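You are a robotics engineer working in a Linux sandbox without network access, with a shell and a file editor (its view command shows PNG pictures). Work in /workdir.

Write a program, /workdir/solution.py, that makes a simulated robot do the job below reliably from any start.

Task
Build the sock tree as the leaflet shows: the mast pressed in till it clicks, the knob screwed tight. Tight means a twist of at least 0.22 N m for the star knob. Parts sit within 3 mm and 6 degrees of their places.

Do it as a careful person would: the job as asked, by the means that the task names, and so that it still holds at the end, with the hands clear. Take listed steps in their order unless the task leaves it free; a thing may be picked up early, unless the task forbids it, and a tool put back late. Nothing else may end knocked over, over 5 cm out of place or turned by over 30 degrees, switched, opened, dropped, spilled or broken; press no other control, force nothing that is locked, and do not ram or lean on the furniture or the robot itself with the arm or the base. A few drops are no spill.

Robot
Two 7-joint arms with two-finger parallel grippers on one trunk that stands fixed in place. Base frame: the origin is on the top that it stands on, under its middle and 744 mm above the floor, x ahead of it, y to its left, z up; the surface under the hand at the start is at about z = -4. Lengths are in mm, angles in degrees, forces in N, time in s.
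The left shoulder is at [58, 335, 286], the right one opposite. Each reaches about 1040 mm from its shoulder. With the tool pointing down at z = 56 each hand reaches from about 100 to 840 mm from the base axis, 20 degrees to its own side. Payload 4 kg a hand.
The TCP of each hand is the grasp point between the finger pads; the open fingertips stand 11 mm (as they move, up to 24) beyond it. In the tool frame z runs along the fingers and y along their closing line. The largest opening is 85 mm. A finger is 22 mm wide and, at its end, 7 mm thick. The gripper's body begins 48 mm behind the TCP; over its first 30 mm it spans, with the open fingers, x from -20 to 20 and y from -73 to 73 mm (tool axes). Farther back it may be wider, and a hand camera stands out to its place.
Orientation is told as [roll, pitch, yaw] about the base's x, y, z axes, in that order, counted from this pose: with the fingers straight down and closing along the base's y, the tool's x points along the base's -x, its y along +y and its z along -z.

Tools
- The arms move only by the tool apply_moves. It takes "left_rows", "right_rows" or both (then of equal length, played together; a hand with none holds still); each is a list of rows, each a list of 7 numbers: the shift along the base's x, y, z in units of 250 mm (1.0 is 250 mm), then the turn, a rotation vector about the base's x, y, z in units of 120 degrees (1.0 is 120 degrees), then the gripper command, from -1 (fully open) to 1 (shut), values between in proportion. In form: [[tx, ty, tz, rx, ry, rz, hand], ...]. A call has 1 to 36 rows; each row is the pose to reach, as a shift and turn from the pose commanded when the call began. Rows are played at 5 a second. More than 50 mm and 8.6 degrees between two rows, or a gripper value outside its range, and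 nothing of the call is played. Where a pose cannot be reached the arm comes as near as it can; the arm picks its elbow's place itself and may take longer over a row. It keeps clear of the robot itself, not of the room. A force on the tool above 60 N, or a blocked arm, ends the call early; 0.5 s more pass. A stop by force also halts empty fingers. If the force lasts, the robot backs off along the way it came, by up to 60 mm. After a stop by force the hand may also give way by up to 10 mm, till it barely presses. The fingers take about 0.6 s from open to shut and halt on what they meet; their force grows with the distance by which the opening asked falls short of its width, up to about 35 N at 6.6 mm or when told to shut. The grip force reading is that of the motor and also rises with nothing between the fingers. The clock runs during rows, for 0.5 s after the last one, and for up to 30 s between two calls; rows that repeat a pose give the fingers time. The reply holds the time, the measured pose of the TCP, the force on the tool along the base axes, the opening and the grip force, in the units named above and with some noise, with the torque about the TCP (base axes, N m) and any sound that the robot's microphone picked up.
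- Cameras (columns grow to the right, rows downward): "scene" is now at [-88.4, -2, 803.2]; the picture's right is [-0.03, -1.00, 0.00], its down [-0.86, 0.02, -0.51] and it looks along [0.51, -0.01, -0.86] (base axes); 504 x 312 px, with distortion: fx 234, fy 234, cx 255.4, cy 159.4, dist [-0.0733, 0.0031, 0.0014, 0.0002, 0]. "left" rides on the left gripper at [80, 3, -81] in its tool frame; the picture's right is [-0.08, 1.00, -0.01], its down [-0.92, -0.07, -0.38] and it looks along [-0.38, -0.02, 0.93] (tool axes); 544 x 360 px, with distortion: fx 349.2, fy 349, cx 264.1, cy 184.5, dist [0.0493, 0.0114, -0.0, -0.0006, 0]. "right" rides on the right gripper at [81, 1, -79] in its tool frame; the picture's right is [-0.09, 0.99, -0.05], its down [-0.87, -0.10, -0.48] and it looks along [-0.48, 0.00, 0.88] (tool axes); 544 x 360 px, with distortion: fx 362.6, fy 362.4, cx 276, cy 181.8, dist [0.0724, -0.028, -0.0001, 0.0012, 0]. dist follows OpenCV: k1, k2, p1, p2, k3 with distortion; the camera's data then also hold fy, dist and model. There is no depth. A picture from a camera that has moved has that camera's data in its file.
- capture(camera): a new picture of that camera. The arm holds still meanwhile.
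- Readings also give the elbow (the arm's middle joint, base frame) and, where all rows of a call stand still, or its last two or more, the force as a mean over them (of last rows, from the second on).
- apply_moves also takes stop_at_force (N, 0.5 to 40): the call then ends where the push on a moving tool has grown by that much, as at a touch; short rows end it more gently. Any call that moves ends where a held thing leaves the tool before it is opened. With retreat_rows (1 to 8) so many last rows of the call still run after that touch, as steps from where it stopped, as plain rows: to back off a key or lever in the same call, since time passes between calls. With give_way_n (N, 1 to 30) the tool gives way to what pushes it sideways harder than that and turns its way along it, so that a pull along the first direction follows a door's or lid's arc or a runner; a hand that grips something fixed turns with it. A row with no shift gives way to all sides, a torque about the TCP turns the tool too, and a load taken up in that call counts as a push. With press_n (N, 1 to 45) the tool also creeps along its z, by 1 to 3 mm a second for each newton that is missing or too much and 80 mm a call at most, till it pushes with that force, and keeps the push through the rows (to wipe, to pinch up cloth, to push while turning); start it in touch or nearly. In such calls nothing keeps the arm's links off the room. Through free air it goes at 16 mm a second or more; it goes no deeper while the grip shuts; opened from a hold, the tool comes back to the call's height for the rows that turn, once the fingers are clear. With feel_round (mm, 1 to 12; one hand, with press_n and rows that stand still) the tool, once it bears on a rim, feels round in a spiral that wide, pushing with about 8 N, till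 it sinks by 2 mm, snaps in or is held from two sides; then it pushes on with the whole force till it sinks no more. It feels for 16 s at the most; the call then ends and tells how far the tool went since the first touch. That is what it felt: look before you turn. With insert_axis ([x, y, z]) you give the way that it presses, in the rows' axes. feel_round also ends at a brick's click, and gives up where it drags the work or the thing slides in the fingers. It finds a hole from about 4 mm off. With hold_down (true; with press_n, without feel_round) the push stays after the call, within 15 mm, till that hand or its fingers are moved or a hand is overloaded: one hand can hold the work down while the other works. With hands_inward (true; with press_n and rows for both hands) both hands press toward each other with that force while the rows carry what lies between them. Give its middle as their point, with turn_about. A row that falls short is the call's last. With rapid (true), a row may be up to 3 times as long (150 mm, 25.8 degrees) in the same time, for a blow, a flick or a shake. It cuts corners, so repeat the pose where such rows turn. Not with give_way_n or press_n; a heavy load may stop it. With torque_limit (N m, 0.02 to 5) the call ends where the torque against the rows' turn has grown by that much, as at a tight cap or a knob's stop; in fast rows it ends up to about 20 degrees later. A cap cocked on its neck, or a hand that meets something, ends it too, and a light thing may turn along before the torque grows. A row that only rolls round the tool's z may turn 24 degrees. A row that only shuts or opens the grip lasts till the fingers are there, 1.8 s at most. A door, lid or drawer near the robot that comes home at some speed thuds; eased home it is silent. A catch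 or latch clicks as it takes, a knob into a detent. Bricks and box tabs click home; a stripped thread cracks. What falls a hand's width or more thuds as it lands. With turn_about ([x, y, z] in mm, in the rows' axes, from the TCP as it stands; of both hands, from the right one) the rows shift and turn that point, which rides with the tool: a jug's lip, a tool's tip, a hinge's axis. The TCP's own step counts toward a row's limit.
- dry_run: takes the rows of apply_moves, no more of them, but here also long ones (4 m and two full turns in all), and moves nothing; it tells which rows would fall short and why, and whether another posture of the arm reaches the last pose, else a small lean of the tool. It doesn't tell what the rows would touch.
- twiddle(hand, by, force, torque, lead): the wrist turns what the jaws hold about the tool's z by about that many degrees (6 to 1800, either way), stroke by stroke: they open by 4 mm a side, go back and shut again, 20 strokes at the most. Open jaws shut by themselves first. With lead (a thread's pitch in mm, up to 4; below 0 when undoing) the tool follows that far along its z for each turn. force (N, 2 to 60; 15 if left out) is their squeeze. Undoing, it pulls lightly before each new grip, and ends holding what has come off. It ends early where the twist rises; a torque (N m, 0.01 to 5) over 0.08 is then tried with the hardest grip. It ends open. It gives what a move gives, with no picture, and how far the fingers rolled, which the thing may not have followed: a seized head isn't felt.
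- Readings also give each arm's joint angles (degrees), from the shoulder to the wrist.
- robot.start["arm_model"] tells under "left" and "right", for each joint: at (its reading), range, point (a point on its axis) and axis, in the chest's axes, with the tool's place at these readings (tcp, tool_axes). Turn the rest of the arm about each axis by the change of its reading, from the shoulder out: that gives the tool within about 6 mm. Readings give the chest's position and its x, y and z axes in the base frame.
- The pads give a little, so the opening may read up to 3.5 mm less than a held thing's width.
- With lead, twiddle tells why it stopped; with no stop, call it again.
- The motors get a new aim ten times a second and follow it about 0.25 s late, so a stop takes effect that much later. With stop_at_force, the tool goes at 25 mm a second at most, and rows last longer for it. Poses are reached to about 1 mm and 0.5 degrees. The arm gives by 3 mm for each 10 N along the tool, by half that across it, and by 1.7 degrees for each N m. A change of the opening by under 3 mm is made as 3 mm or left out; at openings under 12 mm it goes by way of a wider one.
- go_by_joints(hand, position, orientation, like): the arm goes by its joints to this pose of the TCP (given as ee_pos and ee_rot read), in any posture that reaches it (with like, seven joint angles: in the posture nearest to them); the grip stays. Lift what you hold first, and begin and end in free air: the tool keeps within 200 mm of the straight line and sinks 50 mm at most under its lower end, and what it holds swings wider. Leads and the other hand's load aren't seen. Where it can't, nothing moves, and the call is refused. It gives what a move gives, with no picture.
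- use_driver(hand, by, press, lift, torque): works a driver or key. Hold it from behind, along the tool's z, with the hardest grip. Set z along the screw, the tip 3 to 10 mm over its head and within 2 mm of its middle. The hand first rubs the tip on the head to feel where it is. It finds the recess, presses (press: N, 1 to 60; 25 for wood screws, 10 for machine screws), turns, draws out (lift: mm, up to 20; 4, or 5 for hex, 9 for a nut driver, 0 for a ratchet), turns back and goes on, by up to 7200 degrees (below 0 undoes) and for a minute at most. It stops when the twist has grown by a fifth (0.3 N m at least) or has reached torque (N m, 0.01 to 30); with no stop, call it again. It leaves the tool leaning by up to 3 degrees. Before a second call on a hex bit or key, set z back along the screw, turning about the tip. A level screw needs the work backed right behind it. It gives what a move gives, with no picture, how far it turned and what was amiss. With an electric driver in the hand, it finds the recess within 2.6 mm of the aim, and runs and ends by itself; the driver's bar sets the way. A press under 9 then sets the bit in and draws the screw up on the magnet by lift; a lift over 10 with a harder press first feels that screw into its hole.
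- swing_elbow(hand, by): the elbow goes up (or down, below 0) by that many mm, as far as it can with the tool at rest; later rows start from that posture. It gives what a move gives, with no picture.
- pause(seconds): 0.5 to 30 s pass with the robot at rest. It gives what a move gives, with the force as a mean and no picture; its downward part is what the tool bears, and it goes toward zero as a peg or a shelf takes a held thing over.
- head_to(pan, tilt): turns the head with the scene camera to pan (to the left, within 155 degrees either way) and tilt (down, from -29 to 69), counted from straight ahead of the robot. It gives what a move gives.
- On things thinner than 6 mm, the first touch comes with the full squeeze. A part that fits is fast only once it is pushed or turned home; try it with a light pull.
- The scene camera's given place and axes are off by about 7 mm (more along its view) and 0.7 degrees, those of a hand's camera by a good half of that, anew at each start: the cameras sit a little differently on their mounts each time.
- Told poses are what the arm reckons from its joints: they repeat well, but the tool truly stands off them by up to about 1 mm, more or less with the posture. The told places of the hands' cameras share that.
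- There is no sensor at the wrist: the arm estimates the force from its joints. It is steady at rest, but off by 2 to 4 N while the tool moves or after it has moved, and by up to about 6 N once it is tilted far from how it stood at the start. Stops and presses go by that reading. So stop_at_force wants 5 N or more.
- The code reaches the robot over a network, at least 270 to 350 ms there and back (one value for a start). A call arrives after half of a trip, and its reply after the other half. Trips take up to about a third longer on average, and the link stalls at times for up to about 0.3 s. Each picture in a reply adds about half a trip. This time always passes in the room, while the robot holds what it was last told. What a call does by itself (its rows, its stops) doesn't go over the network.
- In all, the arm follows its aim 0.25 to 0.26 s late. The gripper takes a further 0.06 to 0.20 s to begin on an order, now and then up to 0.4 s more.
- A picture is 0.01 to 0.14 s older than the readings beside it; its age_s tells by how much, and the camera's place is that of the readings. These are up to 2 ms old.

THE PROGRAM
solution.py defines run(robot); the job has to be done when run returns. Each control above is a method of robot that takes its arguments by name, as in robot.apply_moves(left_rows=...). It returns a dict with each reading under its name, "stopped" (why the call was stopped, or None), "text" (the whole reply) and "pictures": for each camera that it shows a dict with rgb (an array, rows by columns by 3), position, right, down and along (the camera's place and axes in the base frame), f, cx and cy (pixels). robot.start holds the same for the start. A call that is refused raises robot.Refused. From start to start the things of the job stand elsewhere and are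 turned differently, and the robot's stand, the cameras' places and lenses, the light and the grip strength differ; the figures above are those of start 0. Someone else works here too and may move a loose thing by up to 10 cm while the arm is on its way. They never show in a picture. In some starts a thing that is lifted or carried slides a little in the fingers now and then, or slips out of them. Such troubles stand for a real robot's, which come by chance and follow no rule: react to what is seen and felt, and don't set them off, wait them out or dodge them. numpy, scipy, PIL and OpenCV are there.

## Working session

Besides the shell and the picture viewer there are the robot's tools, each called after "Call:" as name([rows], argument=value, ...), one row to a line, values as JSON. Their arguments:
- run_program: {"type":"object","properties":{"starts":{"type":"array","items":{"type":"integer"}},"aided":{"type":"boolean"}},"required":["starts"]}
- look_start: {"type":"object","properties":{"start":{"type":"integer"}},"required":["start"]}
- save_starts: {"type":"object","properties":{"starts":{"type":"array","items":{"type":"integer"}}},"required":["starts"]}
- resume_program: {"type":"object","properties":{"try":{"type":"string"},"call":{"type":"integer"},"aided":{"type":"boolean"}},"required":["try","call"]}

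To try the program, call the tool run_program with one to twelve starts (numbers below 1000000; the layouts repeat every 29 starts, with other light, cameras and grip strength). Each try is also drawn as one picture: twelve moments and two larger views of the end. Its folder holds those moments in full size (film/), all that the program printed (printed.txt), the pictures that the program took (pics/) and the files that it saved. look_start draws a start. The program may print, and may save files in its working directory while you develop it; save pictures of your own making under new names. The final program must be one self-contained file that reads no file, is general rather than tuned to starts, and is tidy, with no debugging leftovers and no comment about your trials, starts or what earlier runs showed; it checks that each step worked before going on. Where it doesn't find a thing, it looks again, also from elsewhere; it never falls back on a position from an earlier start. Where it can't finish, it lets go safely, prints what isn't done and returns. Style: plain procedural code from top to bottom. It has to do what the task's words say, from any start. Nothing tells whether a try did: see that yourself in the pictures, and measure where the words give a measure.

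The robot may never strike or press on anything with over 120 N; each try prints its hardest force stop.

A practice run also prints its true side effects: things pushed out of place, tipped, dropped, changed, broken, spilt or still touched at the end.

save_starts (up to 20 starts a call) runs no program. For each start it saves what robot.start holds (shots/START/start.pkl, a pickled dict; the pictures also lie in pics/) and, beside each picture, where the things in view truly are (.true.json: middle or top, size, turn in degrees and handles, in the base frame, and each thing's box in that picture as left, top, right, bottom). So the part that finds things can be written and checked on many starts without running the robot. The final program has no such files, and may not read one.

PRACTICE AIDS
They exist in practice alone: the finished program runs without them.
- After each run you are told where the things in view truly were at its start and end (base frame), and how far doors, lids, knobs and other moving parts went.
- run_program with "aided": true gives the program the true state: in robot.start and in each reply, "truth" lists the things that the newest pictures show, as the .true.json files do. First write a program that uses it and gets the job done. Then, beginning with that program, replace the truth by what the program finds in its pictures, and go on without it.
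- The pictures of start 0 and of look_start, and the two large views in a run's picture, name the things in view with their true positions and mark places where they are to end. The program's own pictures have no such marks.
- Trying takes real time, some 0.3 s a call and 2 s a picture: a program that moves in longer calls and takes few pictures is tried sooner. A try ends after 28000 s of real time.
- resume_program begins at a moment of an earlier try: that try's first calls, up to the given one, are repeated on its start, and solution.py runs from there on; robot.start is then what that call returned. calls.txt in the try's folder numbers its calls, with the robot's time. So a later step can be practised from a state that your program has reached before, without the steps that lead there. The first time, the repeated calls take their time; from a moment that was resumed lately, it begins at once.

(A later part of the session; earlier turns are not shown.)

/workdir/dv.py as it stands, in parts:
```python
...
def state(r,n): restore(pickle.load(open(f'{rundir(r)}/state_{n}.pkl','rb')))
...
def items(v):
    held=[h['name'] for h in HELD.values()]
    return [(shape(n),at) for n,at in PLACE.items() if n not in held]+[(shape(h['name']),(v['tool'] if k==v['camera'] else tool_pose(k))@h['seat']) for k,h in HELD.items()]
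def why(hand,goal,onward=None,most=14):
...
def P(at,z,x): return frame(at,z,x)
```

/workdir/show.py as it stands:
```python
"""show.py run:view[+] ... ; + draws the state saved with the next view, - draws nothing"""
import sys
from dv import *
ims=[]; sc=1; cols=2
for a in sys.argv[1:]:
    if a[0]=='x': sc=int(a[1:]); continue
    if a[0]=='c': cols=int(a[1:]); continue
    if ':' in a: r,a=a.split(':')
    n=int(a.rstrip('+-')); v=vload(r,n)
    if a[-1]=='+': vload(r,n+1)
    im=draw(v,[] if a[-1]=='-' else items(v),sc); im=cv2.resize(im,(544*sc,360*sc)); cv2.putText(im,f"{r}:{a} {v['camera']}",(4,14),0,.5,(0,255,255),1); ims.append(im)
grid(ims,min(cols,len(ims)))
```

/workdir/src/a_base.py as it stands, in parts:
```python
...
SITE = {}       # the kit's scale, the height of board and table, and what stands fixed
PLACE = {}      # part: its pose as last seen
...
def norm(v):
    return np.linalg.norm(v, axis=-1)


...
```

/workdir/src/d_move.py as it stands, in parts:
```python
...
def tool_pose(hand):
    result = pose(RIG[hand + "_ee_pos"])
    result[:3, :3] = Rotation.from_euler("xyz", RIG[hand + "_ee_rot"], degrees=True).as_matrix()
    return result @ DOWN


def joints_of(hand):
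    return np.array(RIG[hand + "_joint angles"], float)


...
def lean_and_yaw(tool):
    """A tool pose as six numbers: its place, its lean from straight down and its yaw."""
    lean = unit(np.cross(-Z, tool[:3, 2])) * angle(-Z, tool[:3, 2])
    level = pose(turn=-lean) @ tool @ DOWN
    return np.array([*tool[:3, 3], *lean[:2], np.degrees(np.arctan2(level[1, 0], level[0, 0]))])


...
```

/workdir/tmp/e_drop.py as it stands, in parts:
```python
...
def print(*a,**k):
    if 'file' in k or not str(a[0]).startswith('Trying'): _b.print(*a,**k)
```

```bash
cd /workdir && grep -n "TESTDROP\|TROUBLE" runs/021_start44/log.txt runs/021_start50/log.txt runs/021_start65/log.txt runs/021_start33/log.txt | cut -c1-200
```

```text
runs/021_start44/log.txt:47:[51 t147]  TROUBLE the mast did not come between the fingers
runs/021_start44/log.txt:120:[114 t284]  TESTDROP hub [512.9 114.9 273.6]
runs/021_start44/log.txt:123:[116 t287]  TROUBLE the hub slipped out
runs/021_start44/log.txt:173:[147 t356]    TESTDROP hub [464.9  20.  235.8]
runs/021_start44/log.txt:174:[149 t359]    TROUBLE the hub slipped out
runs/021_start44/log.txt:184:[157 t372]   TROUBLE the hub did not stay in its place
runs/021_start44/log.txt:277:[228 t520]   TROUBLE the hub is not to be found
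runs/021_start44/log.txt:370:[287 t618]   TROUBLE the hub is not to be found
runs/021_start44/log.txt:464:[348 t723]   TROUBLE the hub is not to be found
runs/021_start44/log.txt:558:[409 t827]   TROUBLE the hub is not to be found
runs/021_start44/log.txt:653:[471 t931]   TROUBLE the hub is not to be found
runs/021_start44/log.txt:748:[533 t1042]   TROUBLE the hub is not to be found
runs/021_start50/log.txt:94:[95 t242]  TESTDROP hub [561.8  70.2 272.9]
runs/021_start50/log.txt:100:[100 t249]   TROUBLE the hub slipped out
runs/021_start50/log.txt:109:[108 t261]   TROUBLE the hub did not stay in its place
runs/021_start50/log.txt:202:[179 t406]   TROUBLE the hub is not to be found
runs/021_start50/log.txt:295:[239 t504]   TROUBLE the hub is not to be found
runs/021_start50/log.txt:389:[302 t618]   TROUBLE the hub is not to be found
runs/021_start50/log.txt:483:[365 t735]   TROUBLE the hub is not to be found
runs/021_start50/log.txt:576:[427 t850]   TROUBLE the hub is not to be found
runs/021_start50/log.txt:670:[490 t965]   TROUBLE the hub is not to be found
runs/021_start50/log.txt:765:[554 t1081]   TROUBLE the hub is not to be found
runs/021_start65/log.txt:137:[56 t176]   TROUBLE the other hand cannot see the mast
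runs/021_start65/log.txt:229:[63 t220]   TROUBLE the other hand cannot see the mast
runs/021_start65/log.txt:324:[70 t266]   TROUBLE the other hand cannot see the mast
runs/021_start65/log.txt:419:[77 t310]   TROUBLE the other hand cannot see the mast
runs/021_start65/log.txt:516:[86 t359]   TROUBLE the other hand cannot see the mast
runs/021_start65/log.txt:613:[95 t413]   TROUBLE the other hand cannot see the mast
runs/021_start65/log.txt:759:[177 t660]   TESTDROP arm 1 [ 351.2 -241.6  205. ]
runs/021_start65/log.txt:762:[179 t663]   TROUBLE the arm slipped out
runs/021_start65/log.txt:780:[190 t686]  TESTDROP arm 2 [ 328.3 -344.3   19.6]
runs/021_start65/log.txt:781:[192 t688]  TROUBLE the arm slipped out
runs/021_start65/log.txt:802:[204 t719]   TROUBLE the arm slipped out
runs/021_start65/log.txt:935:[321 t1007]  TESTDROP arm 4 [ 522.9 -206.4  328.6]
runs/021_start65/log.txt:938:[323 t1010]  TROUBLE the arm slipped out
runs/021_start65/log.txt:1102:[397 t1222]   TROUBLE the arm is not to be found
runs/021_start65/log.txt:1256:[465 t1406]   TROUBLE the arm is not to be found
runs/021_start65/log.txt:1413:[533 t1585]   TROUBLE the arm is not to be found
runs/021_start65/log.txt:1562:[606 t1787]   TROUBLE the arm is not to be found
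runs/021_start65/log.txt:1717:[678 t1987]   TROUBLE the arm is not to be found
runs/021_start65/log.txt:1866:[751 t2191]   TROUBLE the arm is not to be found
runs/021_start65/log.txt:2021:[823 t2387]   TROUBLE the arm is not to be found
runs/021_start33/log.txt:190:[175 t402]  TESTDROP arm 1 [ 626.1 -106.5  167.3]
runs/021_start33/log.txt:193:[177 t405]  TROUBLE the arm slipped out
runs/021_start33/log.txt:209:[186 t425]  TROUBLE the arm did not come between the fingers
runs/021_start33/log.txt:225:[194 t443]  TROUBLE the arm did not come between the fingers
runs/021_start33/log.txt:294:[250 t563]  TESTDROP arm 4 [ 588.  -199.5  195.6]
runs/021_start33/log.txt:297:[252 t566]  TROUBLE the arm slipped out
runs/021_start33/log.txt:384:[318 t702]   TROUBLE the arm cannot be made out well
runs/021_start33/log.txt:431:[349 t762]   TROUBLE the arm cannot be made out well
runs/021_start33/log.txt:482:[382 t829]   TROUBLE the arm cannot be made out well
runs/021_start33/log.txt:532:[415 t897]   TROUBLE the arm cannot be made out well
runs/021_start33/log.txt:581:[447 t960]   TROUBLE the arm cannot be made out well
runs/021_start33/log.txt:630:[479 t1029]   TROUBLE the arm cannot be made out well
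runs/021_start33/log.txt:685:[515 t1108]   TROUBLE the arm cannot be made out well
runs/021_start33/log.txt:734:[547 t1174]   TROUBLE the arm cannot be made out well
```

```bash
cd /workdir && cat src/b_shapes.py src/c_see.py
```

```text
# ---------------------------------------------------------------- the kit's shapes, at scale 1

def ring(radius, count=24, x=0.0):
    turns = np.arange(count) * 2 * np.pi / count
    return np.array([x + radius * np.cos(turns), radius * np.sin(turns)]).T


def oblong(half_x, half_y, x=0.0, y=0.0, cut=0.0):
    corners = []
    for a, b in ((1, 1), (-1, 1), (-1, -1), (1, -1)):
        pair = [(a * half_x, b * (half_y - cut)), (a * (half_x - cut), b * half_y)][::a * b]
        corners += pair if cut else pair[:1]
    return np.array(corners) + (x, y)


def square(half, **more):
    return oblong(half, half, **more)


SOCKET_TOP, SHOULDER, STUD_TIP = 44.8, 168.1, 229.6     # heights on the foot and along the mast
HUB_HIGH, HOLE_OUT = 24.0, 18.9                         # the hub, and its outer holes from its middle
BAR_HIGH, LEG_LONG, PEGS = 11.6, 19.7, (79.9, 126.8)    # a drying arm; x runs from its leg along its bar
DISC_HIGH, KNOB_HIGH = 17.9, 21.7
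BOARD_THICK = 8.8

# Each thing is a set of upright prisms: colour, outline, lower and upper end.
# A hole is drawn where it opens, at the second height.
KIT = {
    "foot": [("white", ring(74.4, 72), 0, 11), ("white", square(17.6, cut=2), 14, SOCKET_TOP),
             ("hole", square(10.3), 14, SOCKET_TOP)],
    "mast": [("wood", square(9.9), 0, SHOULDER), ("wood", square(5.95), SHOULDER, 191.3),
             ("steel", ring(3.75, 12), 191.3, STUD_TIP)],
    "hub": [("teal", square(28.75, cut=2.7), 0, HUB_HIGH), ("hole", square(6.35), 0, HUB_HIGH),
            *[("hole", square(5.3, x=x, y=y), 0, HUB_HIGH) for x, y in ring(HOLE_OUT, 4)]],
    "arm": [("wood", oblong(70.45, 5.8, x=64), 0, BAR_HIGH), ("wood", square(4.87), -LEG_LONG, 0),
            *[("teal", ring(2.8, 10, x), BAR_HIGH, 24.1) for x in PEGS]],
    "disc": [("white", ring(26.4, 48), 0, 6.5), ("white", ring(11.5), 6.5, DISC_HIGH),
             ("hole", ring(4.5, 16), 0, DISC_HIGH), ("hole", ring(4.5, 16), DISC_HIGH, 0)],
    "knob": [("red", ring(15.55 + 1.2 * np.cos(np.arange(36) * np.pi / 3), 36), 6, 19.9), ("red", ring(8.8, 16), 0, 6),
             ("hole", ring(11.2), 0, 20.5), ("hole", ring(4, 16), 6, 0)],
    "board": [("white", oblong(355, 153), -BOARD_THICK, 0),
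              *[("wood", oblong(80, 4.5, x=240, y=y), 0, 21) for y in (-37, 37)],
              *[("wood", oblong(22, 4, x=-165, y=y), 0, 8) for y in (-37, 80)]],
    "leaflet": [("white", oblong(210, 148.5, y=148.5), -1, 0)],
}
ARMS = ("arm 1", "arm 2", "arm 3", "arm 4")
SLIM = {"mast": Z, "arm": X}    # the long parts, each with the axis along it
SHAPES = {}


def kind(name):
    return name.split()[0]


def make_shape(pieces, scale, spacing):
    """Boxes, bounding planes and points along the edges of a thing made of upright prisms."""
    boxes, solids, edges = [], [], []
    for number, (colour, outline, low, high) in enumerate(pieces):
        low, high = low * scale, high * scale
        corners = np.c_[outline * scale, np.zeros(len(outline))]
        following = np.roll(corners, -1, 0)
        walls = unit(np.cross(following - corners, Z))
        lines = []
        for a, b, wall, before in zip(corners, following, walls, np.roll(walls, 1, 0)):
            if colour == "hole":
                face = Z if high > low else -Z
                lines.append((a + high * Z, b + high * Z, face, -face, -wall))
            else:
                lines += [(a + high * Z, b + high * Z, wall, Z, wall + Z),
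                          (a + low * Z, b + low * Z, wall, -Z, wall - Z),
                          (a + low * Z, a + high * Z, wall, before, wall + before)]
        for a, b, face, other_face, outward in lines:
            count = max(1, int(norm(b - a) / spacing + 0.4))
            edges += [(a + (b - a) * (k + 0.5) / count, unit(b - a), face, other_face, outward, number, colour)
                      for k in range(count)]
        if colour != "hole":
            solids.append(np.vstack([np.c_[walls, -dot(walls, corners)], [0, 0, 1, -high], [0, 0, -1, low]]))
            bounds = box(*np.array([corners.min(0), corners.max(0)]).T[:2], (low, high))
            if len(corners) > 20:
                boxes += [pose(turn=Z * turn) @ bounds @ np.diag([1, 0.27, 1, 1]) for turn in range(0, 180, 30)]
            else:
                boxes.append(bounds)
    names = ("points", "tangents", "faces", "other faces", "outward", "piece", "colour")
    return dict(zip(names, map(np.array, zip(*edges))), boxes=np.array(boxes), solids=solids)


def shape(name):
    key = kind(name), SITE["scale"]
    if key not in SHAPES:
        scale, spacing = (1.0, 8.0) if name in ("board", "leaflet") else (SITE["scale"], 3.0)
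        SHAPES[key] = make_shape(KIT[kind(name)], scale, spacing)
    return SHAPES[key]


def middle(name):
    points = shape(name)["points"]
    return (points.min(0) + points.max(0)) / 2


def centre(name, at):
    return carry(at, middle(name))


# ---------------------------------------------------------------- pictures

def hands_in_view(hand, tool):
    """The boxes of a hand's own fingers, and of the other hand where that is at work."""
    other = OTHER[hand]
    busy = tool_pose(other) @ hand_boxes(opening_of(other)) if other in HELD else []
    return np.array([*tool @ finger_boxes(opening_of(hand)), *busy])


def make_view(picture, camera):
    """A picture with its lens, the camera's pose and the boxes of the hands that may be in its way."""
    view = dict(picture, camera=camera, own=np.zeros((0, 4, 4)))
    view["eye"] = frame(picture["position"], picture["along"], picture["right"])
    if camera in HANDS:
        view["tool"] = view["eye"] @ inv(TOLD[camera])
        view["own"] = hands_in_view(camera, view["tool"])
    return develop(view)


def develop(view):
    """Brings a view in line with what is known of its camera's place and colour cast."""
    gain = SITE["gain"].get(view["camera"], np.full(3, 1 / 128))
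    view["image"] = cv2.GaussianBlur((view["rgb"] * gain).astype(np.float32), (0, 0), 0.7)
    if view["camera"] in HANDS:
        view["eye"] = view["tool"] @ MOUNT[view["camera"]]
    return view


def snap(camera):
    return make_view(RIG["robot"].capture(camera=camera)["pictures"][camera], camera)


def distort(view, x, y):
    k1, k2, p1, p2, k3 = view["dist"]
    r2 = np.minimum(x * x + y * y, 3.0)
    radial = 1 + r2 * (k1 + r2 * (k2 + r2 * k3))
    return np.stack([x * radial + 2 * p1 * x * y + p2 * (r2 + 2 * x * x),
                     y * radial + 2 * p2 * x * y + p1 * (r2 + 2 * y * y)], -1)


def project(view, points, eye=None):
    eye = view["eye"] if eye is None else eye
    local = (points - eye[:3, 3]) @ eye[:3, :3]
    flat = np.clip(local[..., :2] / np.maximum(local[..., 2:], 1e-3), -4, 4)
    return distort(view, flat[..., 0], flat[..., 1]) * (view["f"], view["fy"]) + (view["cx"], view["cy"])


def rays(view, pixels):
    wanted = (np.asarray(pixels, float) - (view["cx"], view["cy"])) / (view["f"], view["fy"])
    flat = wanted
    for _ in range(12):
        flat = flat + wanted - distort(view, flat[..., 0], flat[..., 1])
    return unit(np.concatenate([flat, np.ones_like(flat[..., :1])], -1) @ view["eye"][:3, :3].T)


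def at_height(view, pixels, height):
    eye, way = view["eye"][:3, 3], rays(view, pixels)
    return eye + way * (height - eye[2]) / np.minimum(way[..., 2:], -1e-3)


def sample(image, pixels):
    """The picture's values between its pixels."""
    flat = pixels.reshape(-1, 2).astype(np.float32)
    padded = np.zeros((len(flat) // 1024 + 1, 1024, 2), np.float32)
    padded.reshape(-1, 2)[:len(flat)] = flat
    values = cv2.remap(image, padded, None, cv2.INTER_LINEAR, borderMode=cv2.BORDER_REPLICATE)
    return values.reshape(-1, *image.shape[2:])[:len(flat)].reshape(pixels.shape[:-1] + image.shape[2:])


def in_picture(view, pixels, margin=3):
    return ((pixels > margin) & (pixels < np.array(view["rgb"].shape[1::-1]) - 1 - margin)).all(-1)


def behind(points, eye, solids):
    """Which points are hidden from the eye by convex solids, each given by its planes."""
    if not len(solids) or not len(points):
        return np.zeros(len(points), bool)
    planes = np.concatenate(solids)
    firsts = np.cumsum([0] + [len(solid) for solid in solids[:-1]])
    near = points @ planes[:, :3].T + planes[:, 3] + 0.1 * norm(planes[:, :3])
    far = planes[:, :3] @ eye + planes[:, 3]
    crossing = near / (near - far + 1e-12)
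    enters = np.maximum.reduceat(np.where(near > far, crossing, 0), firsts, 1)
    leaves = np.minimum.reduceat(np.where(near > far, 1, crossing), firsts, 1)
    return (np.maximum(enters, 0) < np.minimum(leaves, 1)).any(1)


def box_solids(boxes, grow=1.0):
    sides = inv(boxes)[:, :3]
    planes = np.concatenate([sides, -sides], 1)
    planes[..., 3] -= 1 + grow * norm(planes[..., :3])
    return list(planes)


def in_sight(view, points):
    solids = box_solids(np.concatenate([view["own"], SITE["screens"]]), 2.0)
    return in_picture(view, project(view, points)) & ~behind(points, view["eye"][:3, 3], solids)


def likeness(rgb, colour):
    """From 0 to 1, how well values fit a colour. The board's grey is (1, 1, 1)."""
    red, green, blue = np.moveaxis(np.log(np.maximum(rgb, 0) + 0.06), -1, 0)
    if colour == "teal":
        measure = (green - red - 0.05) / 0.25
    elif colour == "red":
        measure = (red - green - 0.33) / 0.2
    elif colour == "wood":
        measure = (red - blue - 0.1) / 0.2
    elif colour == "white":
        measure = (0.4 - np.abs(red - blue) - np.abs(red - green) / 2) / 0.15
    else:
        measure = np.ones_like(red)
    return np.clip(measure, 0, 1)


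# ---------------------------------------------------------------- fitting shapes to pictures

def visible_edges(form, at, view):
    """The edge points that the view shows: their numbers, pixels, outward normals, and which are outline."""
    eye = carry(inv(at), view["eye"][:3, 3])
    toward = unit(eye - form["points"])
    one, two = dot(toward, form["faces"]), dot(toward, form["other faces"])
    outline = (np.maximum(one, two) > 0) & (np.minimum(one, two) <= 0)
    outline &= (form["colour"] != "hole") | (one > 0.3)
    crease = (np.minimum(one, two) > 0.25) & (dot(form["faces"], form["other faces"]) < 0.5)
    index = np.nonzero(outline | crease)[0]
    index = index[in_sight(view, carry(at, form["points"][index]))]
    lifted = form["points"][index] + 0.15 * form["outward"][index] * (form["colour"][index] != "hole")[:, None]
    index = index[~behind(lifted, eye, form["solids"])]
    points = form["points"][index]
    pixels = project(view, carry(at, points))
    tangents = project(view, carry(at, points + form["tangents"][index])) - pixels
    normals = unit(tangents[:, ::-1] * (1, -1))
    outward = project(view, carry(at, points + form["outward"][index])) - pixels
    return index, pixels, normals * np.where(dot(normals, outward) < 0, -1, 1)[:, None], outline[index]


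def contrast(change, level):
    """The strength of a change of colour; a change of hue counts for more than a shadow's."""
    relative = change / (level + 0.15)
    shade = relative.mean(-1)
    return np.sqrt(shade ** 2 + 4 * ((relative - shade[..., None]) ** 2).sum(-1))


def match_edges(form, at, view, reach):
    """Looks for each visible edge point along its normal, up to reach pixels either way."""
    index, pixels, normals, outline = visible_edges(form, at, view)
    steps = np.arange(-np.ceil(reach) - 3, np.ceil(reach) + 3.1, 0.5)
    lines = pixels[:, None] + normals[:, None] * steps[:, None]
    sideways = (normals[:, ::-1] * (1.2, -1.2))[:, None]
    strips = sample(view["image"], np.array([lines - sideways, lines, lines + sideways]))
    profile = strips.mean(0)
    level = profile.mean(1, keepdims=True)
    strength = contrast(profile[:, 7:-3] - profile[:, 3:-7], level) / 2
    skew = contrast(strips[2, :, 6:-6] - strips[0, :, 6:-6], level) / 2.4
    before, peak, after = strength[:, :-2], strength[:, 1:-1], strength[:, 2:]
    inner, outer, steps = profile[:, 2:-10], profile[:, 10:-2], steps[6:-6]
    worth = np.clip((peak - 1.5 * skew) / (peak + 0.015), 0, 1) * (peak >= before) * (peak > after)
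    for colour in set(form["colour"][index]):
        these = form["colour"][index] == colour
        if colour == "hole":
            worth[these] *= inner[these].sum(-1) > outer[these].sum(-1)
        else:
            worth[these] *= 0.15 + 0.85 * likeness(inner[these], colour)
            if colour in ("teal", "red", "wood"):
                worth[these & outline] *= 1 - 0.3 * likeness(outer[these & outline], colour)
    best = np.arange(len(index)), (worth * np.exp(-0.5 * (steps / reach) ** 2)).argmax(1)
    bend = np.minimum(before[best] + after[best] - 2 * peak[best], -1e-9)
    offset = steps[best[1]] + np.clip(0.25 * (before[best] - after[best]) / bend, -0.5, 0.5)
    return dict(view=view, piece=form["piece"][index], points=form["points"][index], normals=normals, offset=offset,
                found=pixels + normals * offset[:, None], worth=worth[best], outline=outline)


def misses(match, at, eye=None):
    return dot(project(match["view"], carry(at, match["points"]), eye) - match["found"], match["normals"])


def settle(residuals, worth, start, spread, width):
    """Robust least squares. The unknowns are expected within their spread of zero."""
    x = np.array(start, float)
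    for _ in range(3):
        now = residuals(x)
        slope = np.array([residuals(x + 0.01 * step) - now for step in np.eye(len(x))]) / 0.01
        weighted = slope * worth / (1 + (now / width) ** 2) ** 2 / max(width, 1.0) ** 2
        x -= np.linalg.solve(weighted @ slope.T + np.diag(1 / np.square(spread)), weighted @ now + x / np.square(spread))
    return x


def support(matches):
    """From 0 to 1, how much of a shape's outline the pictures bear out. Small pieces count for more than their share."""
    hits = np.concatenate([(m["worth"] * np.exp(-0.5 * (m["offset"] / 1.2) ** 2))[m["outline"]] for m in matches])
    pieces = np.concatenate([m["piece"][m["outline"]] for m in matches])
    weights = 1 / np.sqrt(np.bincount(pieces)[pieces])
    return hits @ weights / (weights.sum() + 0.6)


def fit(form, at, views, reaches=(8, 5, 3, 2, 2), spread=(5, 5, 5, 5, 5, 5), pivot=None):
    """Moves a shape till its edges lie on the pictures'. Gives its pose and its support.

    The spread tells how far it may shift along, and turn about, the axes of the pivot
    (the base's axes through the shape's middle, if none is given); two more numbers
    let it stretch by so many percent along the first two.
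    """
    pivot = pose(carry(at, form["points"].mean(0))) if pivot is None else pivot
    rest, x = inv(pivot) @ at, np.zeros(len(spread))

    def moved(x):
        stretch = np.ones(4)
        stretch[:len(x) - 6] += x[6:] / 100
        return pivot @ pose(x[:3], x[3:6]) * stretch @ rest

    for reach in reaches:
        matches = [match_edges(form, moved(x), view, reach) for view in views]
        worth = np.concatenate([m["worth"] * np.where(m["outline"], 1, 0.3) for m in matches])
        x = settle(lambda x: np.concatenate([misses(m, moved(x)) for m in matches]), worth, x, spread, 0.7 * reach)
    return moved(x), support([match_edges(form, moved(x), view, 2) for view in views])


def calibrate(views, foot):
    """Finds, from views of the foot, its pose, the kit's scale and how the hand cameras really sit."""
    form, told = shape("foot"), dict(MOUNT)
    spread = np.array([20, 20, 20, 0.02, 0.02, 20, 10] + [1.5, 1.5, 1.5, 0.15, 0.15, 0.15] * 2)
    x = np.zeros(len(spread))

    def state(x):
        at = foot @ pose(x[:3], x[3:6]) @ np.diag([1 + x[6] / 100] * 3 + [1])
        return at, {hand: told[hand] @ pose(x[k:k + 3], x[k + 3:k + 6]) for hand, k in zip(HANDS, (7, 13))}

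    def residuals(x):
        at, mounts = state(x)
        return np.concatenate([misses(m, at, m["view"]["tool"] @ mounts[m["view"]["camera"]]) for m in matches])

    for reach in (14, 10, 6, 4, 2, 2):
        at, mounts = state(x)
        matches = [match_edges(form, at, dict(view, eye=view["tool"] @ mounts[view["camera"]]), reach) for view in views]
        x = settle(residuals, np.concatenate([m["worth"] for m in matches]), x, spread, 0.7 * reach)
    MOUNT.update(state(x)[1])
    SITE["scale"] *= 1 + x[6] / 100
    return foot @ pose(x[:3], x[3:6]), support(matches)
```

```bash
cd /workdir && sed -n 30,50p runs/021_start44/log.txt | cut -c1-260; echo ......; sed -n 160,200p runs/021_start44/log.txt | cut -c1-260; echo; sed -n 85,112p runs/021_start50/log.txt | cut -c1-220
```

```text
[38 t85]  search(knob)
[38 t85] CHECKPOINT build 38
[38 t85] build(mast)
[38 t85]  locate(mast)
[40 t118]   look([left, right], arr(33, 3), 265) -> view18 
[42 t120]   look([left], arr(33, 3), 265, list9) -> view19 
[42 t120]   update_places(mast, [view18, view19])
[42 t120]    detect(mast, [view18, view19]) -> [[0.61, <[379.2 206.4  26.6] z[ 99 -16  -5] x[  5  -2 100]>], [0.22, <[294.  346.2   5.8] z[ 18 -97  14] x[24 18 95]>]] 3s
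[42 t120]  options 265 [('4.82', 'right', '[ 0.   0.  18.7]', '200.00'), ('4.82', 'right', '[ 0.   0.  18.7]', '200.00'), ('4.88', 'right', '[ 0.   0.  18.7]', '200.00')]
[42 t120]  CHECKPOINT pick 42
[44 t130]  > swing_elbow {'hand': 'left', 'by': 200} STOP: None {'left hand out of reach, approached as far as the arm can': 'row 1'} ([470.1, 480.2, 329.9], 'F', [0.4, -0.3, -0.4], 'M', [0.14, -0.1, 0.04], 'w', 85.2)
[47 t139]  ends_borne(mast, <[379.2 206.2  26.6] z[ 99 -16  -5] x[  5  -2 100]>, view20) -> True 
[47 t139]  unmoved(mast, view20) -> True 
[47 t139]  grasp(right, mast, {..}, <[398.3 203.3  38.5] z[  -5    2 -100] x[ 99 -16  -5]>)
[48 t139]   > apply_moves {'stop_at_force': 9} STOP: None  ([398.6, 202.2, 38.5], 'F', [-1.2, -1.2, 0.3], 'M', [0.11, -0.01, 0.03], 'w', 40.8)
[49 t144]   shut 0.0 23.9 [-1.1, -1.0, 0.2]
[51 t147]  -> False
[51 t147]  TROUBLE the mast did not come between the fingers
[51 t147]  CHECKPOINT trouble 51
[51 t147] CHECKPOINT build 51
[51 t147] build(mast)
......
[138 t342]   -> True
[140 t342]   see_tree([mast], [464.7  22.1 206.5], [view45, view47]) -> 0.58 
[140 t342]      tree d [-0.2 -2.2 -0. ] [0.4]
[140 t342]   see_held(right, [view47, view48]) -> 0.75 
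[140 t342]      seat d [-0.3  0.1  1.3] [-0.1 -0.1  0.1] c [464.5  21.9 260.9] ([464.0, 22.0, 262.0], -174.0, 1)
[142 t347]   > apply_moves {'stop_at_force': 7} STOP: None  ([465.2, 20.1, 269.2], 'F', [-1.2, -0.3, -1.0], 'M', [-0.23, -0.23, -0.01], 'w', 54.4)
[144 t348]   see_tree([mast], [464.7  22.1 206.5], [view45, view49]) -> 0.58 
[144 t348]      tree d [-0. -0. -0.] [0.4]
[144 t348]   see_held(right, [view49, view50]) -> 0.75 
[144 t348]      seat d [-0.2 -0.1 -0.4] [-0.1  0.   0.1] c [465.4  19.7 253.7] ([465.0, 20.0, 255.0], -173.0, 1)
[146 t352]   > apply_moves {'stop_at_force': 7} STOP: None  ([464.9, 20.6, 265.2], 'F', [-1.4, -1.0, -0.4], 'M', [0.02, -0.24, -0.13], 'w', 54.4)
[146 t353]   lower(right, <[464.4  20.4 204.4] z[   0    0 -100] x[-12  99   0]>, 3)
[147 t353]    > apply_moves {'stop_at_force': 6} STOP: None  ([464.8, 20.5, 251.3], 'F', [-0.9, -1.3, 2.0], 'M', [-0.06, -0.01, 0.05], 'w', 54.4)
[147 t356]    TESTDROP hub [464.9  20.  235.8]
[149 t359]    TROUBLE the hub slipped out
[149 t359]    CHECKPOINT trouble 149
[150 t362]  check_built(hub, <[464.5  20.  177.7] z[  0   0 100] x[99 12  0]>)
[152 t362]   astray(<[464.1  20.3 177.4] z[  0   0 100] x[99 11  0]>, <[464.5  20.  177.7] z[  0   0 100] x[99 12  0]>) -> [0.53, 0.20] 
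[152 t362]      inplace hub 0.02 False
[155 t370]   look([left, right], arr(18, 3), 260) -> view53 
[156 t370]   > apply_moves {} STOP: stopped in row 5 (right hand): the held thing left the tool; the commanded pose is now the measured one  ([531.3, -74.9, 302.5], 'F', [-1.4, -1.4, 1.4], 'M', [-0.15, -0.15, -0.07], 'w', 0.0)
[157 t372]   look([right], arr(18, 3), 260, list16) -> view54 
[157 t372]   astray(<[464.8  20.1 177.7] z[  9   1 100] x[ 99  12 -10]>, <[464.5  20.  177.7] z[  0   0 100] x[99 12  0]>) -> [0.34, 5.49] 
[157 t372]      inplace hub 0.01 False
[157 t372]   TROUBLE the hub did not stay in its place
[157 t372]   CHECKPOINT trouble 157
[157 t372] CHECKPOINT build 157
[157 t372] build(hub)
[157 t372]  locate(hub)
[157 t372]   search(hub, None)
[159 t375]    look([left, right], arr(9, 3), 360) -> view55 
[159 t375]    update_places(hub, [view55])
[159 t375]     detect(hub, [view55]) -> [] 
[161 t377]    look([left, right], arr(9, 3), 360) -> view56 
[161 t377]    update_places(hub, [view56])
[161 t377]     detect(hub, [view56]) -> [] 
[163 t379]    look([left, right], arr(9, 3), 360) -> view57 
[163 t379]    update_places(hub, [view57])
[163 t379]     detect(hub, [view57]) -> [] 
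[165 t383]    look([left, right], arr(9, 3), 360) -> view58 
[165 t383]    update_places(hub, [view58])

[86 t221]   update_places(hub, [view33, view34])
[86 t221]    detect(hub, [view33, view34]) -> [[0.80, <[569.9 296.3   0.9] z[  0   0 100] x[98 18  0]>]] 
[86 t221]  options 17 [('0.63', 'left', '[ 0.   0.  14.7]', '0'), ('0.74', 'left', '[ 0.   0.  14.7]', '0'), ('0.82', 'left', '[ 0.   0.  14.7]', '0')]
[86 t221]  CHECKPOINT pick 86
[89 t228]  unmoved(hub, view35) -> True 
[89 t228]  grasp(left, hub, {..}, <[569.9 296.3  30.4] z[   0    0 -100] x[98 18  0]>)
[90 t228]   > apply_moves {'stop_at_force': 9} STOP: None  ([569.5, 295.8, 29.2], 'F', [0.1, 0.3, -1.5], 'M', [-0.07, 0.11, 0.07], 'w', 79.2)
[91 t234]   shut 56.9 29.0 [1.1, -0.4, -2.1]
[91 t234]  -> True
[95 t242]  TESTDROP hub [561.8  70.2 272.9]
[97 t244]  CHECKPOINT insert 97
[97 t244]  insert(left, 3, view36)
[97 t244]   look_on(left, <[561.8  59.1 182.2] z[  0   0 100] x[ 99 -16   0]>)
[100 t249]    look([right], arr(90, 3), 220, list35) -> view37 
[100 t249]   -> True
[100 t249]   TROUBLE the hub slipped out
[100 t249]   CHECKPOINT trouble 100
[101 t252]  check_built(hub, <[561.8  59.1 182.2] z[  0   0 100] x[ 99 -16   0]>)
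[103 t252]   astray(<[561.4  59.1 182.2] z[  3   0 100] x[ 99 -17  -3]>, <[561.8  59.1 182.2] z[  0   0 100] x[ 99 -16   0]>) -> [0.39, 1.62] 
[103 t252]      inplace hub 0.03 False
[106 t258]   look([left, right], arr(19, 3), 260) -> view40 
[108 t261]   look([left], arr(19, 3), 260, list16) -> view41 
[108 t261]   astray(<[562.2  59.1 182.2] z[ 10  -1 100] x[ 98 -15 -10]>, <[561.8  59.1 182.2] z[  0   0 100] x[ 99 -16   0]>) -> [0.44, 5.58] 
[108 t261]      inplace hub 0.05 False
[108 t261]   TROUBLE the hub did not stay in its place
[108 t261]   CHECKPOINT trouble 108
[108 t261] CHECKPOINT build 108
[108 t261] build(hub)
```

```bash
cd /workdir && sed -n 30,60p runs/021_start65/log.txt | cut -c1-260; echo ...; sed -n 130,145p runs/021_start65/log.txt | cut -c1-260;  sed -n 612,660p runs/021_start65/log.txt | grep -v "TRAVEL F\|CHECKP" | cut -c1-220
```

```text
[38 t97]  search(disc)
[38 t97]  search(knob)
[38 t97] CHECKPOINT build 38
[38 t97] build(mast)
[38 t97]  locate(mast)
[40 t129]   look([left, right], arr(36, 3), 265) -> view18 
[42 t131]   look([left], arr(36, 3), 265, list9) -> view19 
[42 t131]   update_places(mast, [view18, view19])
[42 t131]    detect(mast, [view18, view19]) -> [[0.61, <[637.8   8.4  16.9] z[ 18 -98   0] x[ -3   0 100]>]] 
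[42 t131]  options 406 [('2.42', 'right', '[ 0.   0.  71.8]', '0'), ('2.65', 'right', '[ 0.   0.  71.8]', '0'), ('2.85', 'right', '[ 0.   0.  71.8]', '0')]
[42 t131]  CHECKPOINT pick 42
[46 t148]  ends_borne(mast, <[637.3   8.2  16.8] z[ 18 -98   0] x[ -3   0 100]>, view20) -> True 
[46 t148]  unmoved(mast, view20) -> True 
[46 t148]  grasp(right, mast, {..}, <[652.2 -73.8  28.9] z[-10  70 -71] x[-15  69  70]>)
[47 t148]   > apply_moves {'stop_at_force': 9} STOP: None  ([651.9, -73.4, 28.7], 'F', [0.6, -0.6, -0.7], 'M', [0.14, 0.12, 0.34], 'w', 42.8)
[48 t153]   shut 21.2 27.7 [0.7, -0.6, 0.3]
[48 t153]  -> True
[49 t153]  ends_borne(mast, <[637.8   8.9  17.4] z[ 17 -98   0] x[ -2   0 100]>, view21) -> True 
[53 t162]  CHECKPOINT insert 53
[53 t162]  insert(right, 1, view22)
[53 t162]   look_on(right, <[ 499.8 -121.3   15. ] z[  0   0 100] x[-12  99   0]>)
[54 t165]    TRAVEL FAILED travel(left, <[ 378.3 -108.7  103. ] z[ 98   1 -19] x[ 14 -73  67]>) [10.1 19.4 28.1 78.5 -8.7 84.4 64.2] None
[54 t165]    CHECKPOINT travel 54
[54 t165]    TRAVEL FAILED travel(left, <[ 378.4 -135.5   85.7] z[98 16 -9] x[ 13 -26  96]>) [10.1 19.4 28.1 78.5 -8.7 84.4 64.2] None
[54 t165]    CHECKPOINT travel 54
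[54 t165]    TRAVEL FAILED travel(left, <[ 457.  -148.8  204.6] z[ 42  34 -84] x[-44 -73 -52]>) [10.1 19.4 28.1 78.5 -8.7 84.4 64.2] None
[54 t165]    CHECKPOINT travel 54
[54 t165]    TRAVEL FAILED travel(left, <[ 448.3 -167.1  194.4] z[ 55  40 -73] x[-74 -18 -65]>) [10.1 19.4 28.1 78.5 -8.7 84.4 64.2] None
[54 t165]    CHECKPOINT travel 54
[54 t165]    TRAVEL FAILED travel(left, <[ 446.1 -162.4  195.3] z[ 51  44 -74] x[-39 -65 -65]>) [10.1 19.4 28.1 78.5 -8.7 84.4 64.2] None
[54 t165]    CHECKPOINT travel 54
...
[56 t176]    CHECKPOINT travel 56
[56 t176]    TRAVEL FAILED travel(left, <[ 441.  -182.4  228. ] z[ 37  42 -83] x[ -7 -87 -48]>) [  32.6   20.8   24.4   75.9   -8.2   85.2 -101.7] None
[56 t176]    CHECKPOINT travel 56
[56 t176]    TRAVEL FAILED travel(left, <[ 413.3 -196.7  203.6] z[ 53  51 -67] x[ 27 -86 -44]>) [  32.6   20.8   24.4   75.9   -8.2   85.2 -101.7] None
[56 t176]    CHECKPOINT travel 56
[56 t176]    look([left], arr(90, 3), 260, list56) -> None 6s
[56 t176]   -> False
[56 t176]   TROUBLE the other hand cannot see the mast
[56 t176]   CHECKPOINT trouble 56
[57 t200] CHECKPOINT build 57
[57 t200] build(mast)
[61 t208]  CHECKPOINT insert 61
[61 t208]  insert(right, 1, view23)
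[61 t208]   look_on(right, <[ 499.8 -121.3   15. ] z[  0   0 100] x[-12  99   0]>)
[62 t211]    TRAVEL FAILED travel(left, <[ 378.  -109.   103.1] z[ 98   1 -19] x[ 14 -73  67]>) [-5.2 18.3  5.5 78.3 -1.6 83.5 57.4] None
[62 t211]    CHECKPOINT travel 62
[95 t413]   -> False
[95 t413]   TROUBLE the other hand cannot see the mast
[96 t440] build(mast)
[96 t440]  put_down(right)
[97 t444]  -> False
[100 t448]  insert(right, 1, view28)
[100 t448]   look_on(right, <[ 499.8 -121.3   15. ] z[  0   0 100] x[-12  99   0]>)
[102 t451]    > swing_elbow {'hand': 'left', 'by': 200} STOP: None {'left hand out of reach, approached as far as the arm can': 'row 1'} ([500.2, 399.9, 339.7], 'F', [-1.1, -3.6, 2.9], 'M', [0.55, -0.04, -0.25], 'w', 85.
[103 t465]    look([left], arr(90, 3), 220, list36) -> None 13s
```

```bash
cd /workdir && cat > tmp/t.py <<'E'
from dv import *
state('021_start65',54)
print(SITE['fixed'].keys(), SITE['level'], PLACE['foot'][:3,3])
for k,v in SITE['fixed'].items():
    print(k,[ (np.array(b)[:3,3].round(),norm(np.array(b)[:3,:3].T).round()) for b in v])
print(lean_and_yaw(tool_pose('right')),joints_of('right'))
for at,z,x in [([457.,-148.8,204.6],[42,34,-84],[-44,-73,-52]),([448.3,-167.1,194.4],[55,40,-73],[-74,-18,-65]),([378.3,-108.7,103.],[98,1,-19],[14,-73,67])]:
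    why('left',P(at,z,x))
E
./py tmp/t.py; sed -n 620,760p runs/021_start65/log.txt | grep -v "TRAVEL F\|CHECKP" | cut -c1-220 | head -40; ./py show.py 021_start65:22 23 28 29
```

```text
dict_keys(['trunk', 'table', 'beyond', 'board', 'leaflet']) -1.364570774446693 [ 499.8 -121.3   -1.4]
trunk [(array([ 0.,  0., 12.]), array([52., 52., 12.])), (array([-6.,  0., 68.]), array([54., 30., 68.])), (array([-58.,   0., 450.]), array([ 62.,  45., 450.])), (array([ 60., 330., 100.]), array([ 55.,  55., 100.])), (array([  60., -330.,  100.]), array([ 55.,  55., 100.]))]
table [(array([   0.,    0., -105.]), array([2000., 2000.,   95.]))]
beyond [(array([1826.,   45.,  200.]), array([ 670., 1000.,  200.])), (array([-808., -325.,  200.]), array([ 670., 1000.,  200.]))]
board [(array([ 503., -150.,   -6.]), array([352., 152.,   4.])), (array([ 263., -143.,    9.]), array([79.,  4., 10.])), (array([ 272., -215.,    9.]), array([79.,  4., 10.])), (array([661., -93.,   3.]), array([22.,  4.,  4.])), (array([ 675., -208.,    3.]), array([22.,  4.,  4.]))]
leaflet [(array([530., 140., 122.]), array([214., 152.,   5.])), (array([528., 172., 182.]), array([235., 107.,  17.])), (array([523., 236., 111.]), array([235.,  45., 120.]))]
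[ 498.6 -109.6  145.   -44.6   -5.3  -83. ] [67.4 59.4 45.1 70.8  2.  82.1 64. ]
from [500.8 400.2 339.9   0.3   0.3 133.3] to [ 457.  -148.8  204.6   20.6  -25.5   55.9] gaps 40.0 16.095121235150877 strain 0.0 [10.1 19.4 28.1 78.5 -8.7 84.4 64.2]
0 z205 yaw-77 gap -109@20/38 link -86 ok [68. 53.  7. 51. 26. 85. 56.]
1 z340 yaw-77 gap -91@20/47 link -86 ok [67. 53.  6. 51. 28. 85. 56.]
2 z380 yaw-77 gap -88@24/50 link -85 ok [67. 53.  4. 51. 28. 85. 55.]
3 z205 yaw283 gap -109@21/38 link -40 stuck 24/35 [  86.   41.   65.   84.  -17.   67. -172.]
4 z340 yaw283 gap -93@24/47 link 14 stuck 23/40 [  81.   30.   58.   76.   -6.   79. -167.]
5 z380 yaw283 gap -90@22/50 link 40 stuck 25/43 [  79.   26.   53.   72.   -0.   84. -169.]
6 z330 yaw-77 gap -96@31/57 link -85 ok [67. 53.  4. 51. 29. 85. 55.]
7 z330 yaw283 gap -97@30/57 link 38 stuck 24/40 [  78.   22.   51.   86.    2.   73. -171.]
8 z380 yaw-77 gap -85@24/51 link -86 ok [68. 53.  6. 51. 27. 85. 56.]
9 z380 yaw283 gap -43@28/65 link -7 stuck 29/46 [  74.   44.   67.   48.  -25.   97. -172.]
10 z374 yaw-77 gap -95@26/57 link -85 ok [67. 53.  3. 50. 29. 86. 55.]
11 z456 yaw283 gap -90@36/59 link 15 stuck 30/44 [  73.   41.   80.   71.  -35.   94. -171.]
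12 z380 yaw-77 gap -79@26/51 link -86 ok [68. 53.  7. 51. 26. 85. 56.]
13 z340 yaw283 gap -95@35/62 link 40 stuck 27/42 [  78.   26.   75.   87.  -14.   76. -169.]
from [500.8 400.2 339.9   0.3   0.3 133.3] to [ 448.3 -167.1  194.4   25.3  -34.8   19.2] gaps 40.0 20.091828518651724 strain 0.0013125498606056036 [10.1 19.4 28.1 78.5 -8.7 84.4 64.2]
0 z194 yaw-114 gap -115@19/40 link -108 ok [71. 58.  2. 48. 39. 88. 85.]
1 z340 yaw-114 gap -91@20/48 link -108 ok [71. 58.  1. 48. 40. 89. 84.]
2 z380 yaw-114 gap -85@26/53 link -108 ok [70. 58. -1. 48. 41. 89. 84.]
3 z194 yaw246 gap -117@18/40 link -65 stuck 22/31 [  90.   42.   59.   85.   -6.   62. -166.]
4 z340 yaw246 gap -95@20/48 link 1 stuck 22/36 [  86.   32.   52.   74.    5.   77. -169.]
5 z380 yaw246 gap -87@23/53 link 31 stuck 24/39 [  83.   28.   46.   71.   10.   82. -170.]
6 z330 yaw-114 gap -100@31/59 link -108 ok [70. 58. -1. 48. 42. 89. 83.]
7 z330 yaw246 gap -106@30/59 link 11 stuck 22/37 [  78.   21.   41.   87.   14.   70. -166.]
8 z380 yaw-114 gap -87@26/53 link -108 ok [71. 58.  1. 48. 40. 89. 84.]
9 z380 yaw246 gap -38@18/65 link -28 stuck 30/44 [  82.   47.   69.   48.  -17.   94. -167.]
10 z374 yaw-114 gap -96@27/59 link -108 ok [70. 58. -1. 48. 41. 89. 83.]
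11 z456 yaw246 gap -94@37/60 link -16 stuck 29/39 [  85.   42.   79.   74.  -30.   84. -170.]
12 z380 yaw-114 gap -78@27/54 link -108 ok [72. 58.  3. 48. 39. 88. 85.]
13 z340 yaw246 gap -91@33/59 link 40 stuck 25/39 [  84.   25.   68.   86.   -6.   73. -166.]
from [500.8 400.2 339.9   0.3   0.3 133.3] to [ 378.3 -108.7  103.     0.8  -79.   133.6] gaps 40.0 22.08668149094919 strain 0.03971948726957686 [10.1 19.4 28.1 78.5 -8.7 84.4 64.2]
0 z103 yaw0 gap -81@15/39 link -48 ok [  94.   64.    9.  104.   85.   71. -121.]
1 z340 yaw0 gap -106@22/51 link -90 ok [  80.   65.  -12.  104.   94.   89. -121.]
2 z380 yaw0 gap -128@37/57 link -97 ok [  78.   66.  -15.  104.   96.   92. -121.]
3 z103 yaw-360 gap -66@22/45 link -50 stuck 36/45 [ 74.  43.  -7. 126.  95.  66. 169.]
4 z340 yaw-360 gap -116@26/61 link 30 stuck 28/53 [ 45.   2. -17. 119.  61.  51. 171.]
5 z380 yaw-360 gap -128@47/67 link 40 stuck 27/56 [ 41.  -4. -12. 113.  44.  51. 171.]
6 z330 yaw0 gap -108@33/62 link -107 ok [  74.   67.  -21.  104.   99.   97. -120.]
7 z330 yaw-360 gap -99@44/72 link 10 stuck 40/63 [ 51.   6. -22. 124.  72.  58. 170.]
8 z380 yaw0 gap -128@39/59 link -59 ok [  92.   64.    6.  104.   87.   74. -121.]
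9 z380 yaw-360 gap -128@50/70 link 40 stuck 19/59 [ 12.  17.  -0.  73.  -2.  83. 172.]
10 z374 yaw0 gap -125@39/67 link -126 ok [ 103.   66.   22.  105.   79.   61. -119.]
11 z456 yaw-360 gap -98@36/64 link 40 stuck 26/56 [ 21.  10.  -4.  93.   3.  68. 171.]
12 z380 yaw0 gap -128@40/60 link -60 ok [  90.   64.    3.  104.   88.   76. -121.]
13 z340 yaw-360 gap -120@34/62 link 40 stuck 17/54 [ 11.  13.   3.  88.   5.  66. 169.]
[100 t448]  insert(right, 1, view28)
[100 t448]   look_on(right, <[ 499.8 -121.3   15. ] z[  0   0 100] x[-12  99   0]>)
[102 t451]    > swing_elbow {'hand': 'left', 'by': 200} STOP: None {'left hand out of reach, approached as far as the arm can': 'row 1'} ([500.2, 399.9, 339.7], 'F', [-1.1, -3.6, 2.9], 'M', [0.55, -0.04, -0.25], 'w', 85.
[103 t465]    look([left], arr(90, 3), 220, list36) -> None 13s
[103 t465]    look([left], arr(90, 3), 220, list49) -> None 9s
[105 t486]    look([left], arr(90, 3), 300, list49) -> view29 3s
[105 t486]   -> True
[107 t486]   see_tree([foot], [ 499.8 -121.3   30.5], [view28, view30]) -> 0.66 
[107 t486]      tree d [ 0.  -1.   0.3] [0.1]
[107 t486]   see_held(right, [view30, view31]) -> 0.47 
[107 t486]      seat d [-1.6 -0.4  0.2] [-0.  -0.6 -0. ] c [ 499.6 -122.5  184.3] ([499.0, -120.0, 184.0], 97.0, 1)
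[109 t492]   > apply_moves {'stop_at_force': 7} STOP: None  ([498.7, -109.0, 135.8], 'F', [-0.7, 1.5, -1.8], 'M', [-0.23, 0.08, 0.6], 'w', 21.2)
[111 t493]   see_tree([foot], [ 499.8 -121.3   30.5], [view28, view32]) -> 0.65 
[111 t493]      tree d [0.1 0.2 0.1] [0.1]
[111 t493]   see_held(right, [view32, view33]) -> 0.49 
[111 t493]      seat d [-0.   0.2  0.1] [-0.   0.1  0.1] c [ 500.3 -122.   174.3] ([500.0, -120.0, 174.0], 97.0, 0)
[113 t498]   > apply_moves {'stop_at_force': 7} STOP: None  ([498.8, -109.5, 131.6], 'F', [-1.3, 1.6, -0.5], 'M', [-0.08, -0.07, 0.63], 'w', 21.2)
[113 t499]   lower(right, <[ 498.5 -109.1   98.1] z[  9 -70 -71] x[ -9  71 -70]>, 5)
[114 t499]    > apply_moves {'stop_at_force': 6} STOP: stopped in row 25 (right hand): the force on the tool changed by as much as was asked; the commanded pose now lies on the row's line, as far along as the tool got  (
[116 t505]   see_held(right, [view34, view35]) -> 0.42 
[116 t505]      seat d [ 0.1 -0.2 -0.7] [ 0.   0.1 -0. ] c [ 499.5 -122.3  139.5] ([500.0, -120.0, 139.0], 97.0, 0)
[116 t505]   astray(<[ 499.9 -122.    18.4] z[  0   0 100] x[-12  99   0]>, <[ 499.9 -122.    15.5] z[  0   0 100] x[-12  99   0]>) -> [2.93, 0.22] 
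[116 t505]  let_go(right)
[118 t512]  check_built(mast, <[ 499.9 -122.    15.5] z[  0   0 100] x[-12  99   0]>)
[120 t512]   astray(<[ 500.2 -122.1   16.1] z[  0   0 100] x[-13  99   0]>, <[ 499.9 -122.    15.5] z[  0   0 100] x[-12  99   0]>) -> [0.65, 0.13] 
[120 t512]      inplace mast 0.19 True
[120 t512] press_mast()
[124 t526]  see_tree([mast], [ 499.9 -122.   190.1], [view38], [3, 3, 0.05, 0.01, 0.01, 0.50]) -> 0.58 
[124 t526]     tree d [0.8 0.8 0. ] [-0.2]
[125 t526]  > apply_moves {'stop_at_force': 9} STOP: None  ([500.8, -120.8, 220.7], 'F', [-1.3, 1.4, 1.2], 'M', [-0.45, -0.19, 0.38], 'w', 33.2)
[126 t533]  shut 12.8 27.8 [-1.4, 1.6, 1.2]
[127 t533]  > apply_moves {'press_n': 25} STOP: None {'left_mean force': [0.57, -2.21, 3.63], 'right_mean force': [-4.7, 0.62, 22.52], 'heard': 'snap'} ([500.8, -121.2, 218.9], 'F', [-5.4, 0.4, 25.8], 'M', [-0.27, 0.27, 
[130 t541] build(hub)
[130 t541]  locate(hub)
[132 t545]   look([left, right], arr(20, 3), 215) -> view39 
[134 t548]   look([right], arr(20, 3), 215, list16) -> view40 
[134 t548]   update_places(hub, [view39, view40])
[134 t548]    detect(hub, [view39, view40]) -> [[0.80, <[ 766.4 -192.7   -0.1] z[  0   0 100] x[99 12  0]>]] 
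[134 t548]  options 14 [('0.56', 'right', '[ 0.   0.  15.8]', '0'), ('0.83', 'right', '[ 0.   0.  15.8]', '0'), ('1.30', 'right', '[ 0.   0.  15.8]', '0')]
[137 t554]  unmoved(hub, view41) -> True 
```

View /workdir/tmp/a.png

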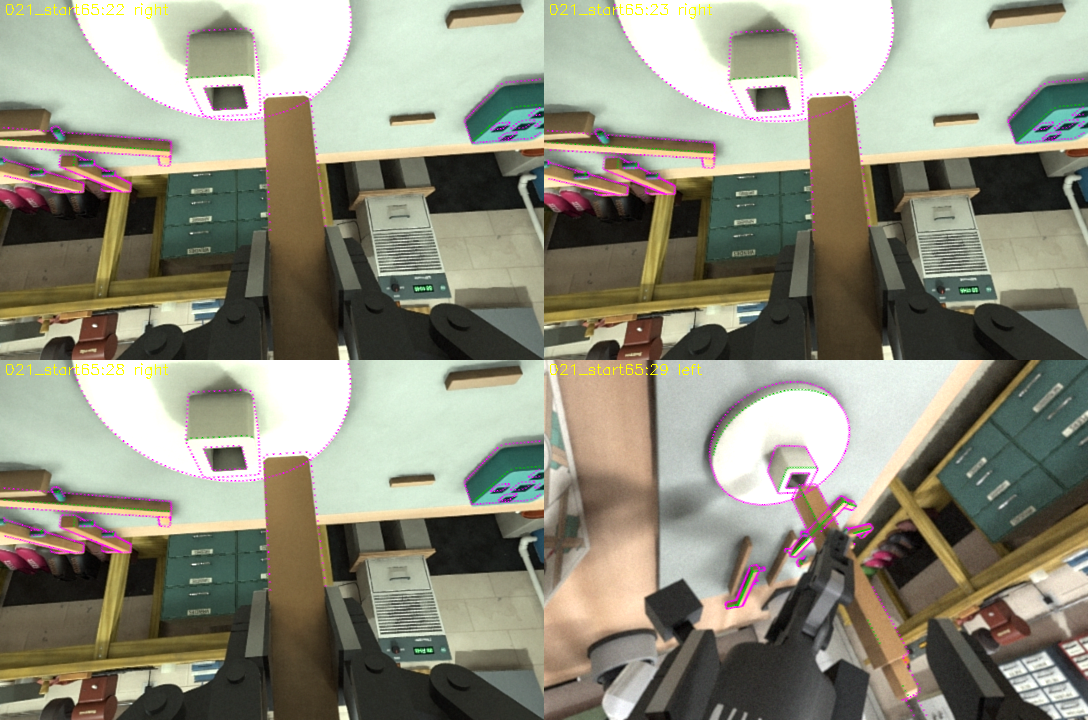

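```bash
cd /workdir && sed -n 50,62p runs/021_start44/log.txt | cut -c1-260; ./py show.py 021_start44:20 21+ 51 52 021_start50:37- 38
```

```text
[51 t147] build(mast)
[51 t147]  locate(mast)
[53 t150]   look([left, right], arr(33, 3), 265) -> view21 
[55 t153]   look([right], arr(33, 3), 265, list9) -> view22 
[55 t153]   update_places(mast, [view21, view22])
[55 t153]    detect(mast, [view21, view22]) -> [[0.58, <[340.7 309.4  14.1] z[ 89 -46   0] x[ -2  -3 100]>], [0.28, <[302.  336.4  22.3] z[ 14 -99   7] x[-22   4  97]>]] 3s
[55 t153]  options 8 [('6.40', 'right', '[  0.    0.  140.2]', '200.00'), ('6.40', 'right', '[  0.    0.  140.2]', '200.00'), ('6.59', 'left', '[  0.    0.  140.2]', '200.00')]
[55 t153]  CHECKPOINT pick 55
[57 t162]  ends_borne(mast, <[340.6 309.4  14.1] z[ 89 -46   0] x[ -2  -3 100]>, view23) -> True 
[57 t162]  unmoved(mast, view23) -> True 
[57 t162]  grasp(right, mast, {..}, <[465.  244.7  31.7] z[   2    3 -100] x[ 89 -46   0]>)
[58 t162]   > apply_moves {'stop_at_force': 9} STOP: None  ([465.1, 244.6, 31.8], 'F', [0.4, -0.5, 2.7], 'M', [-0.03, 0.11, 0.05], 'w', 40.4)
[59 t167]   shut 18.8 35.4 [0.8, -0.4, 3.1]
```

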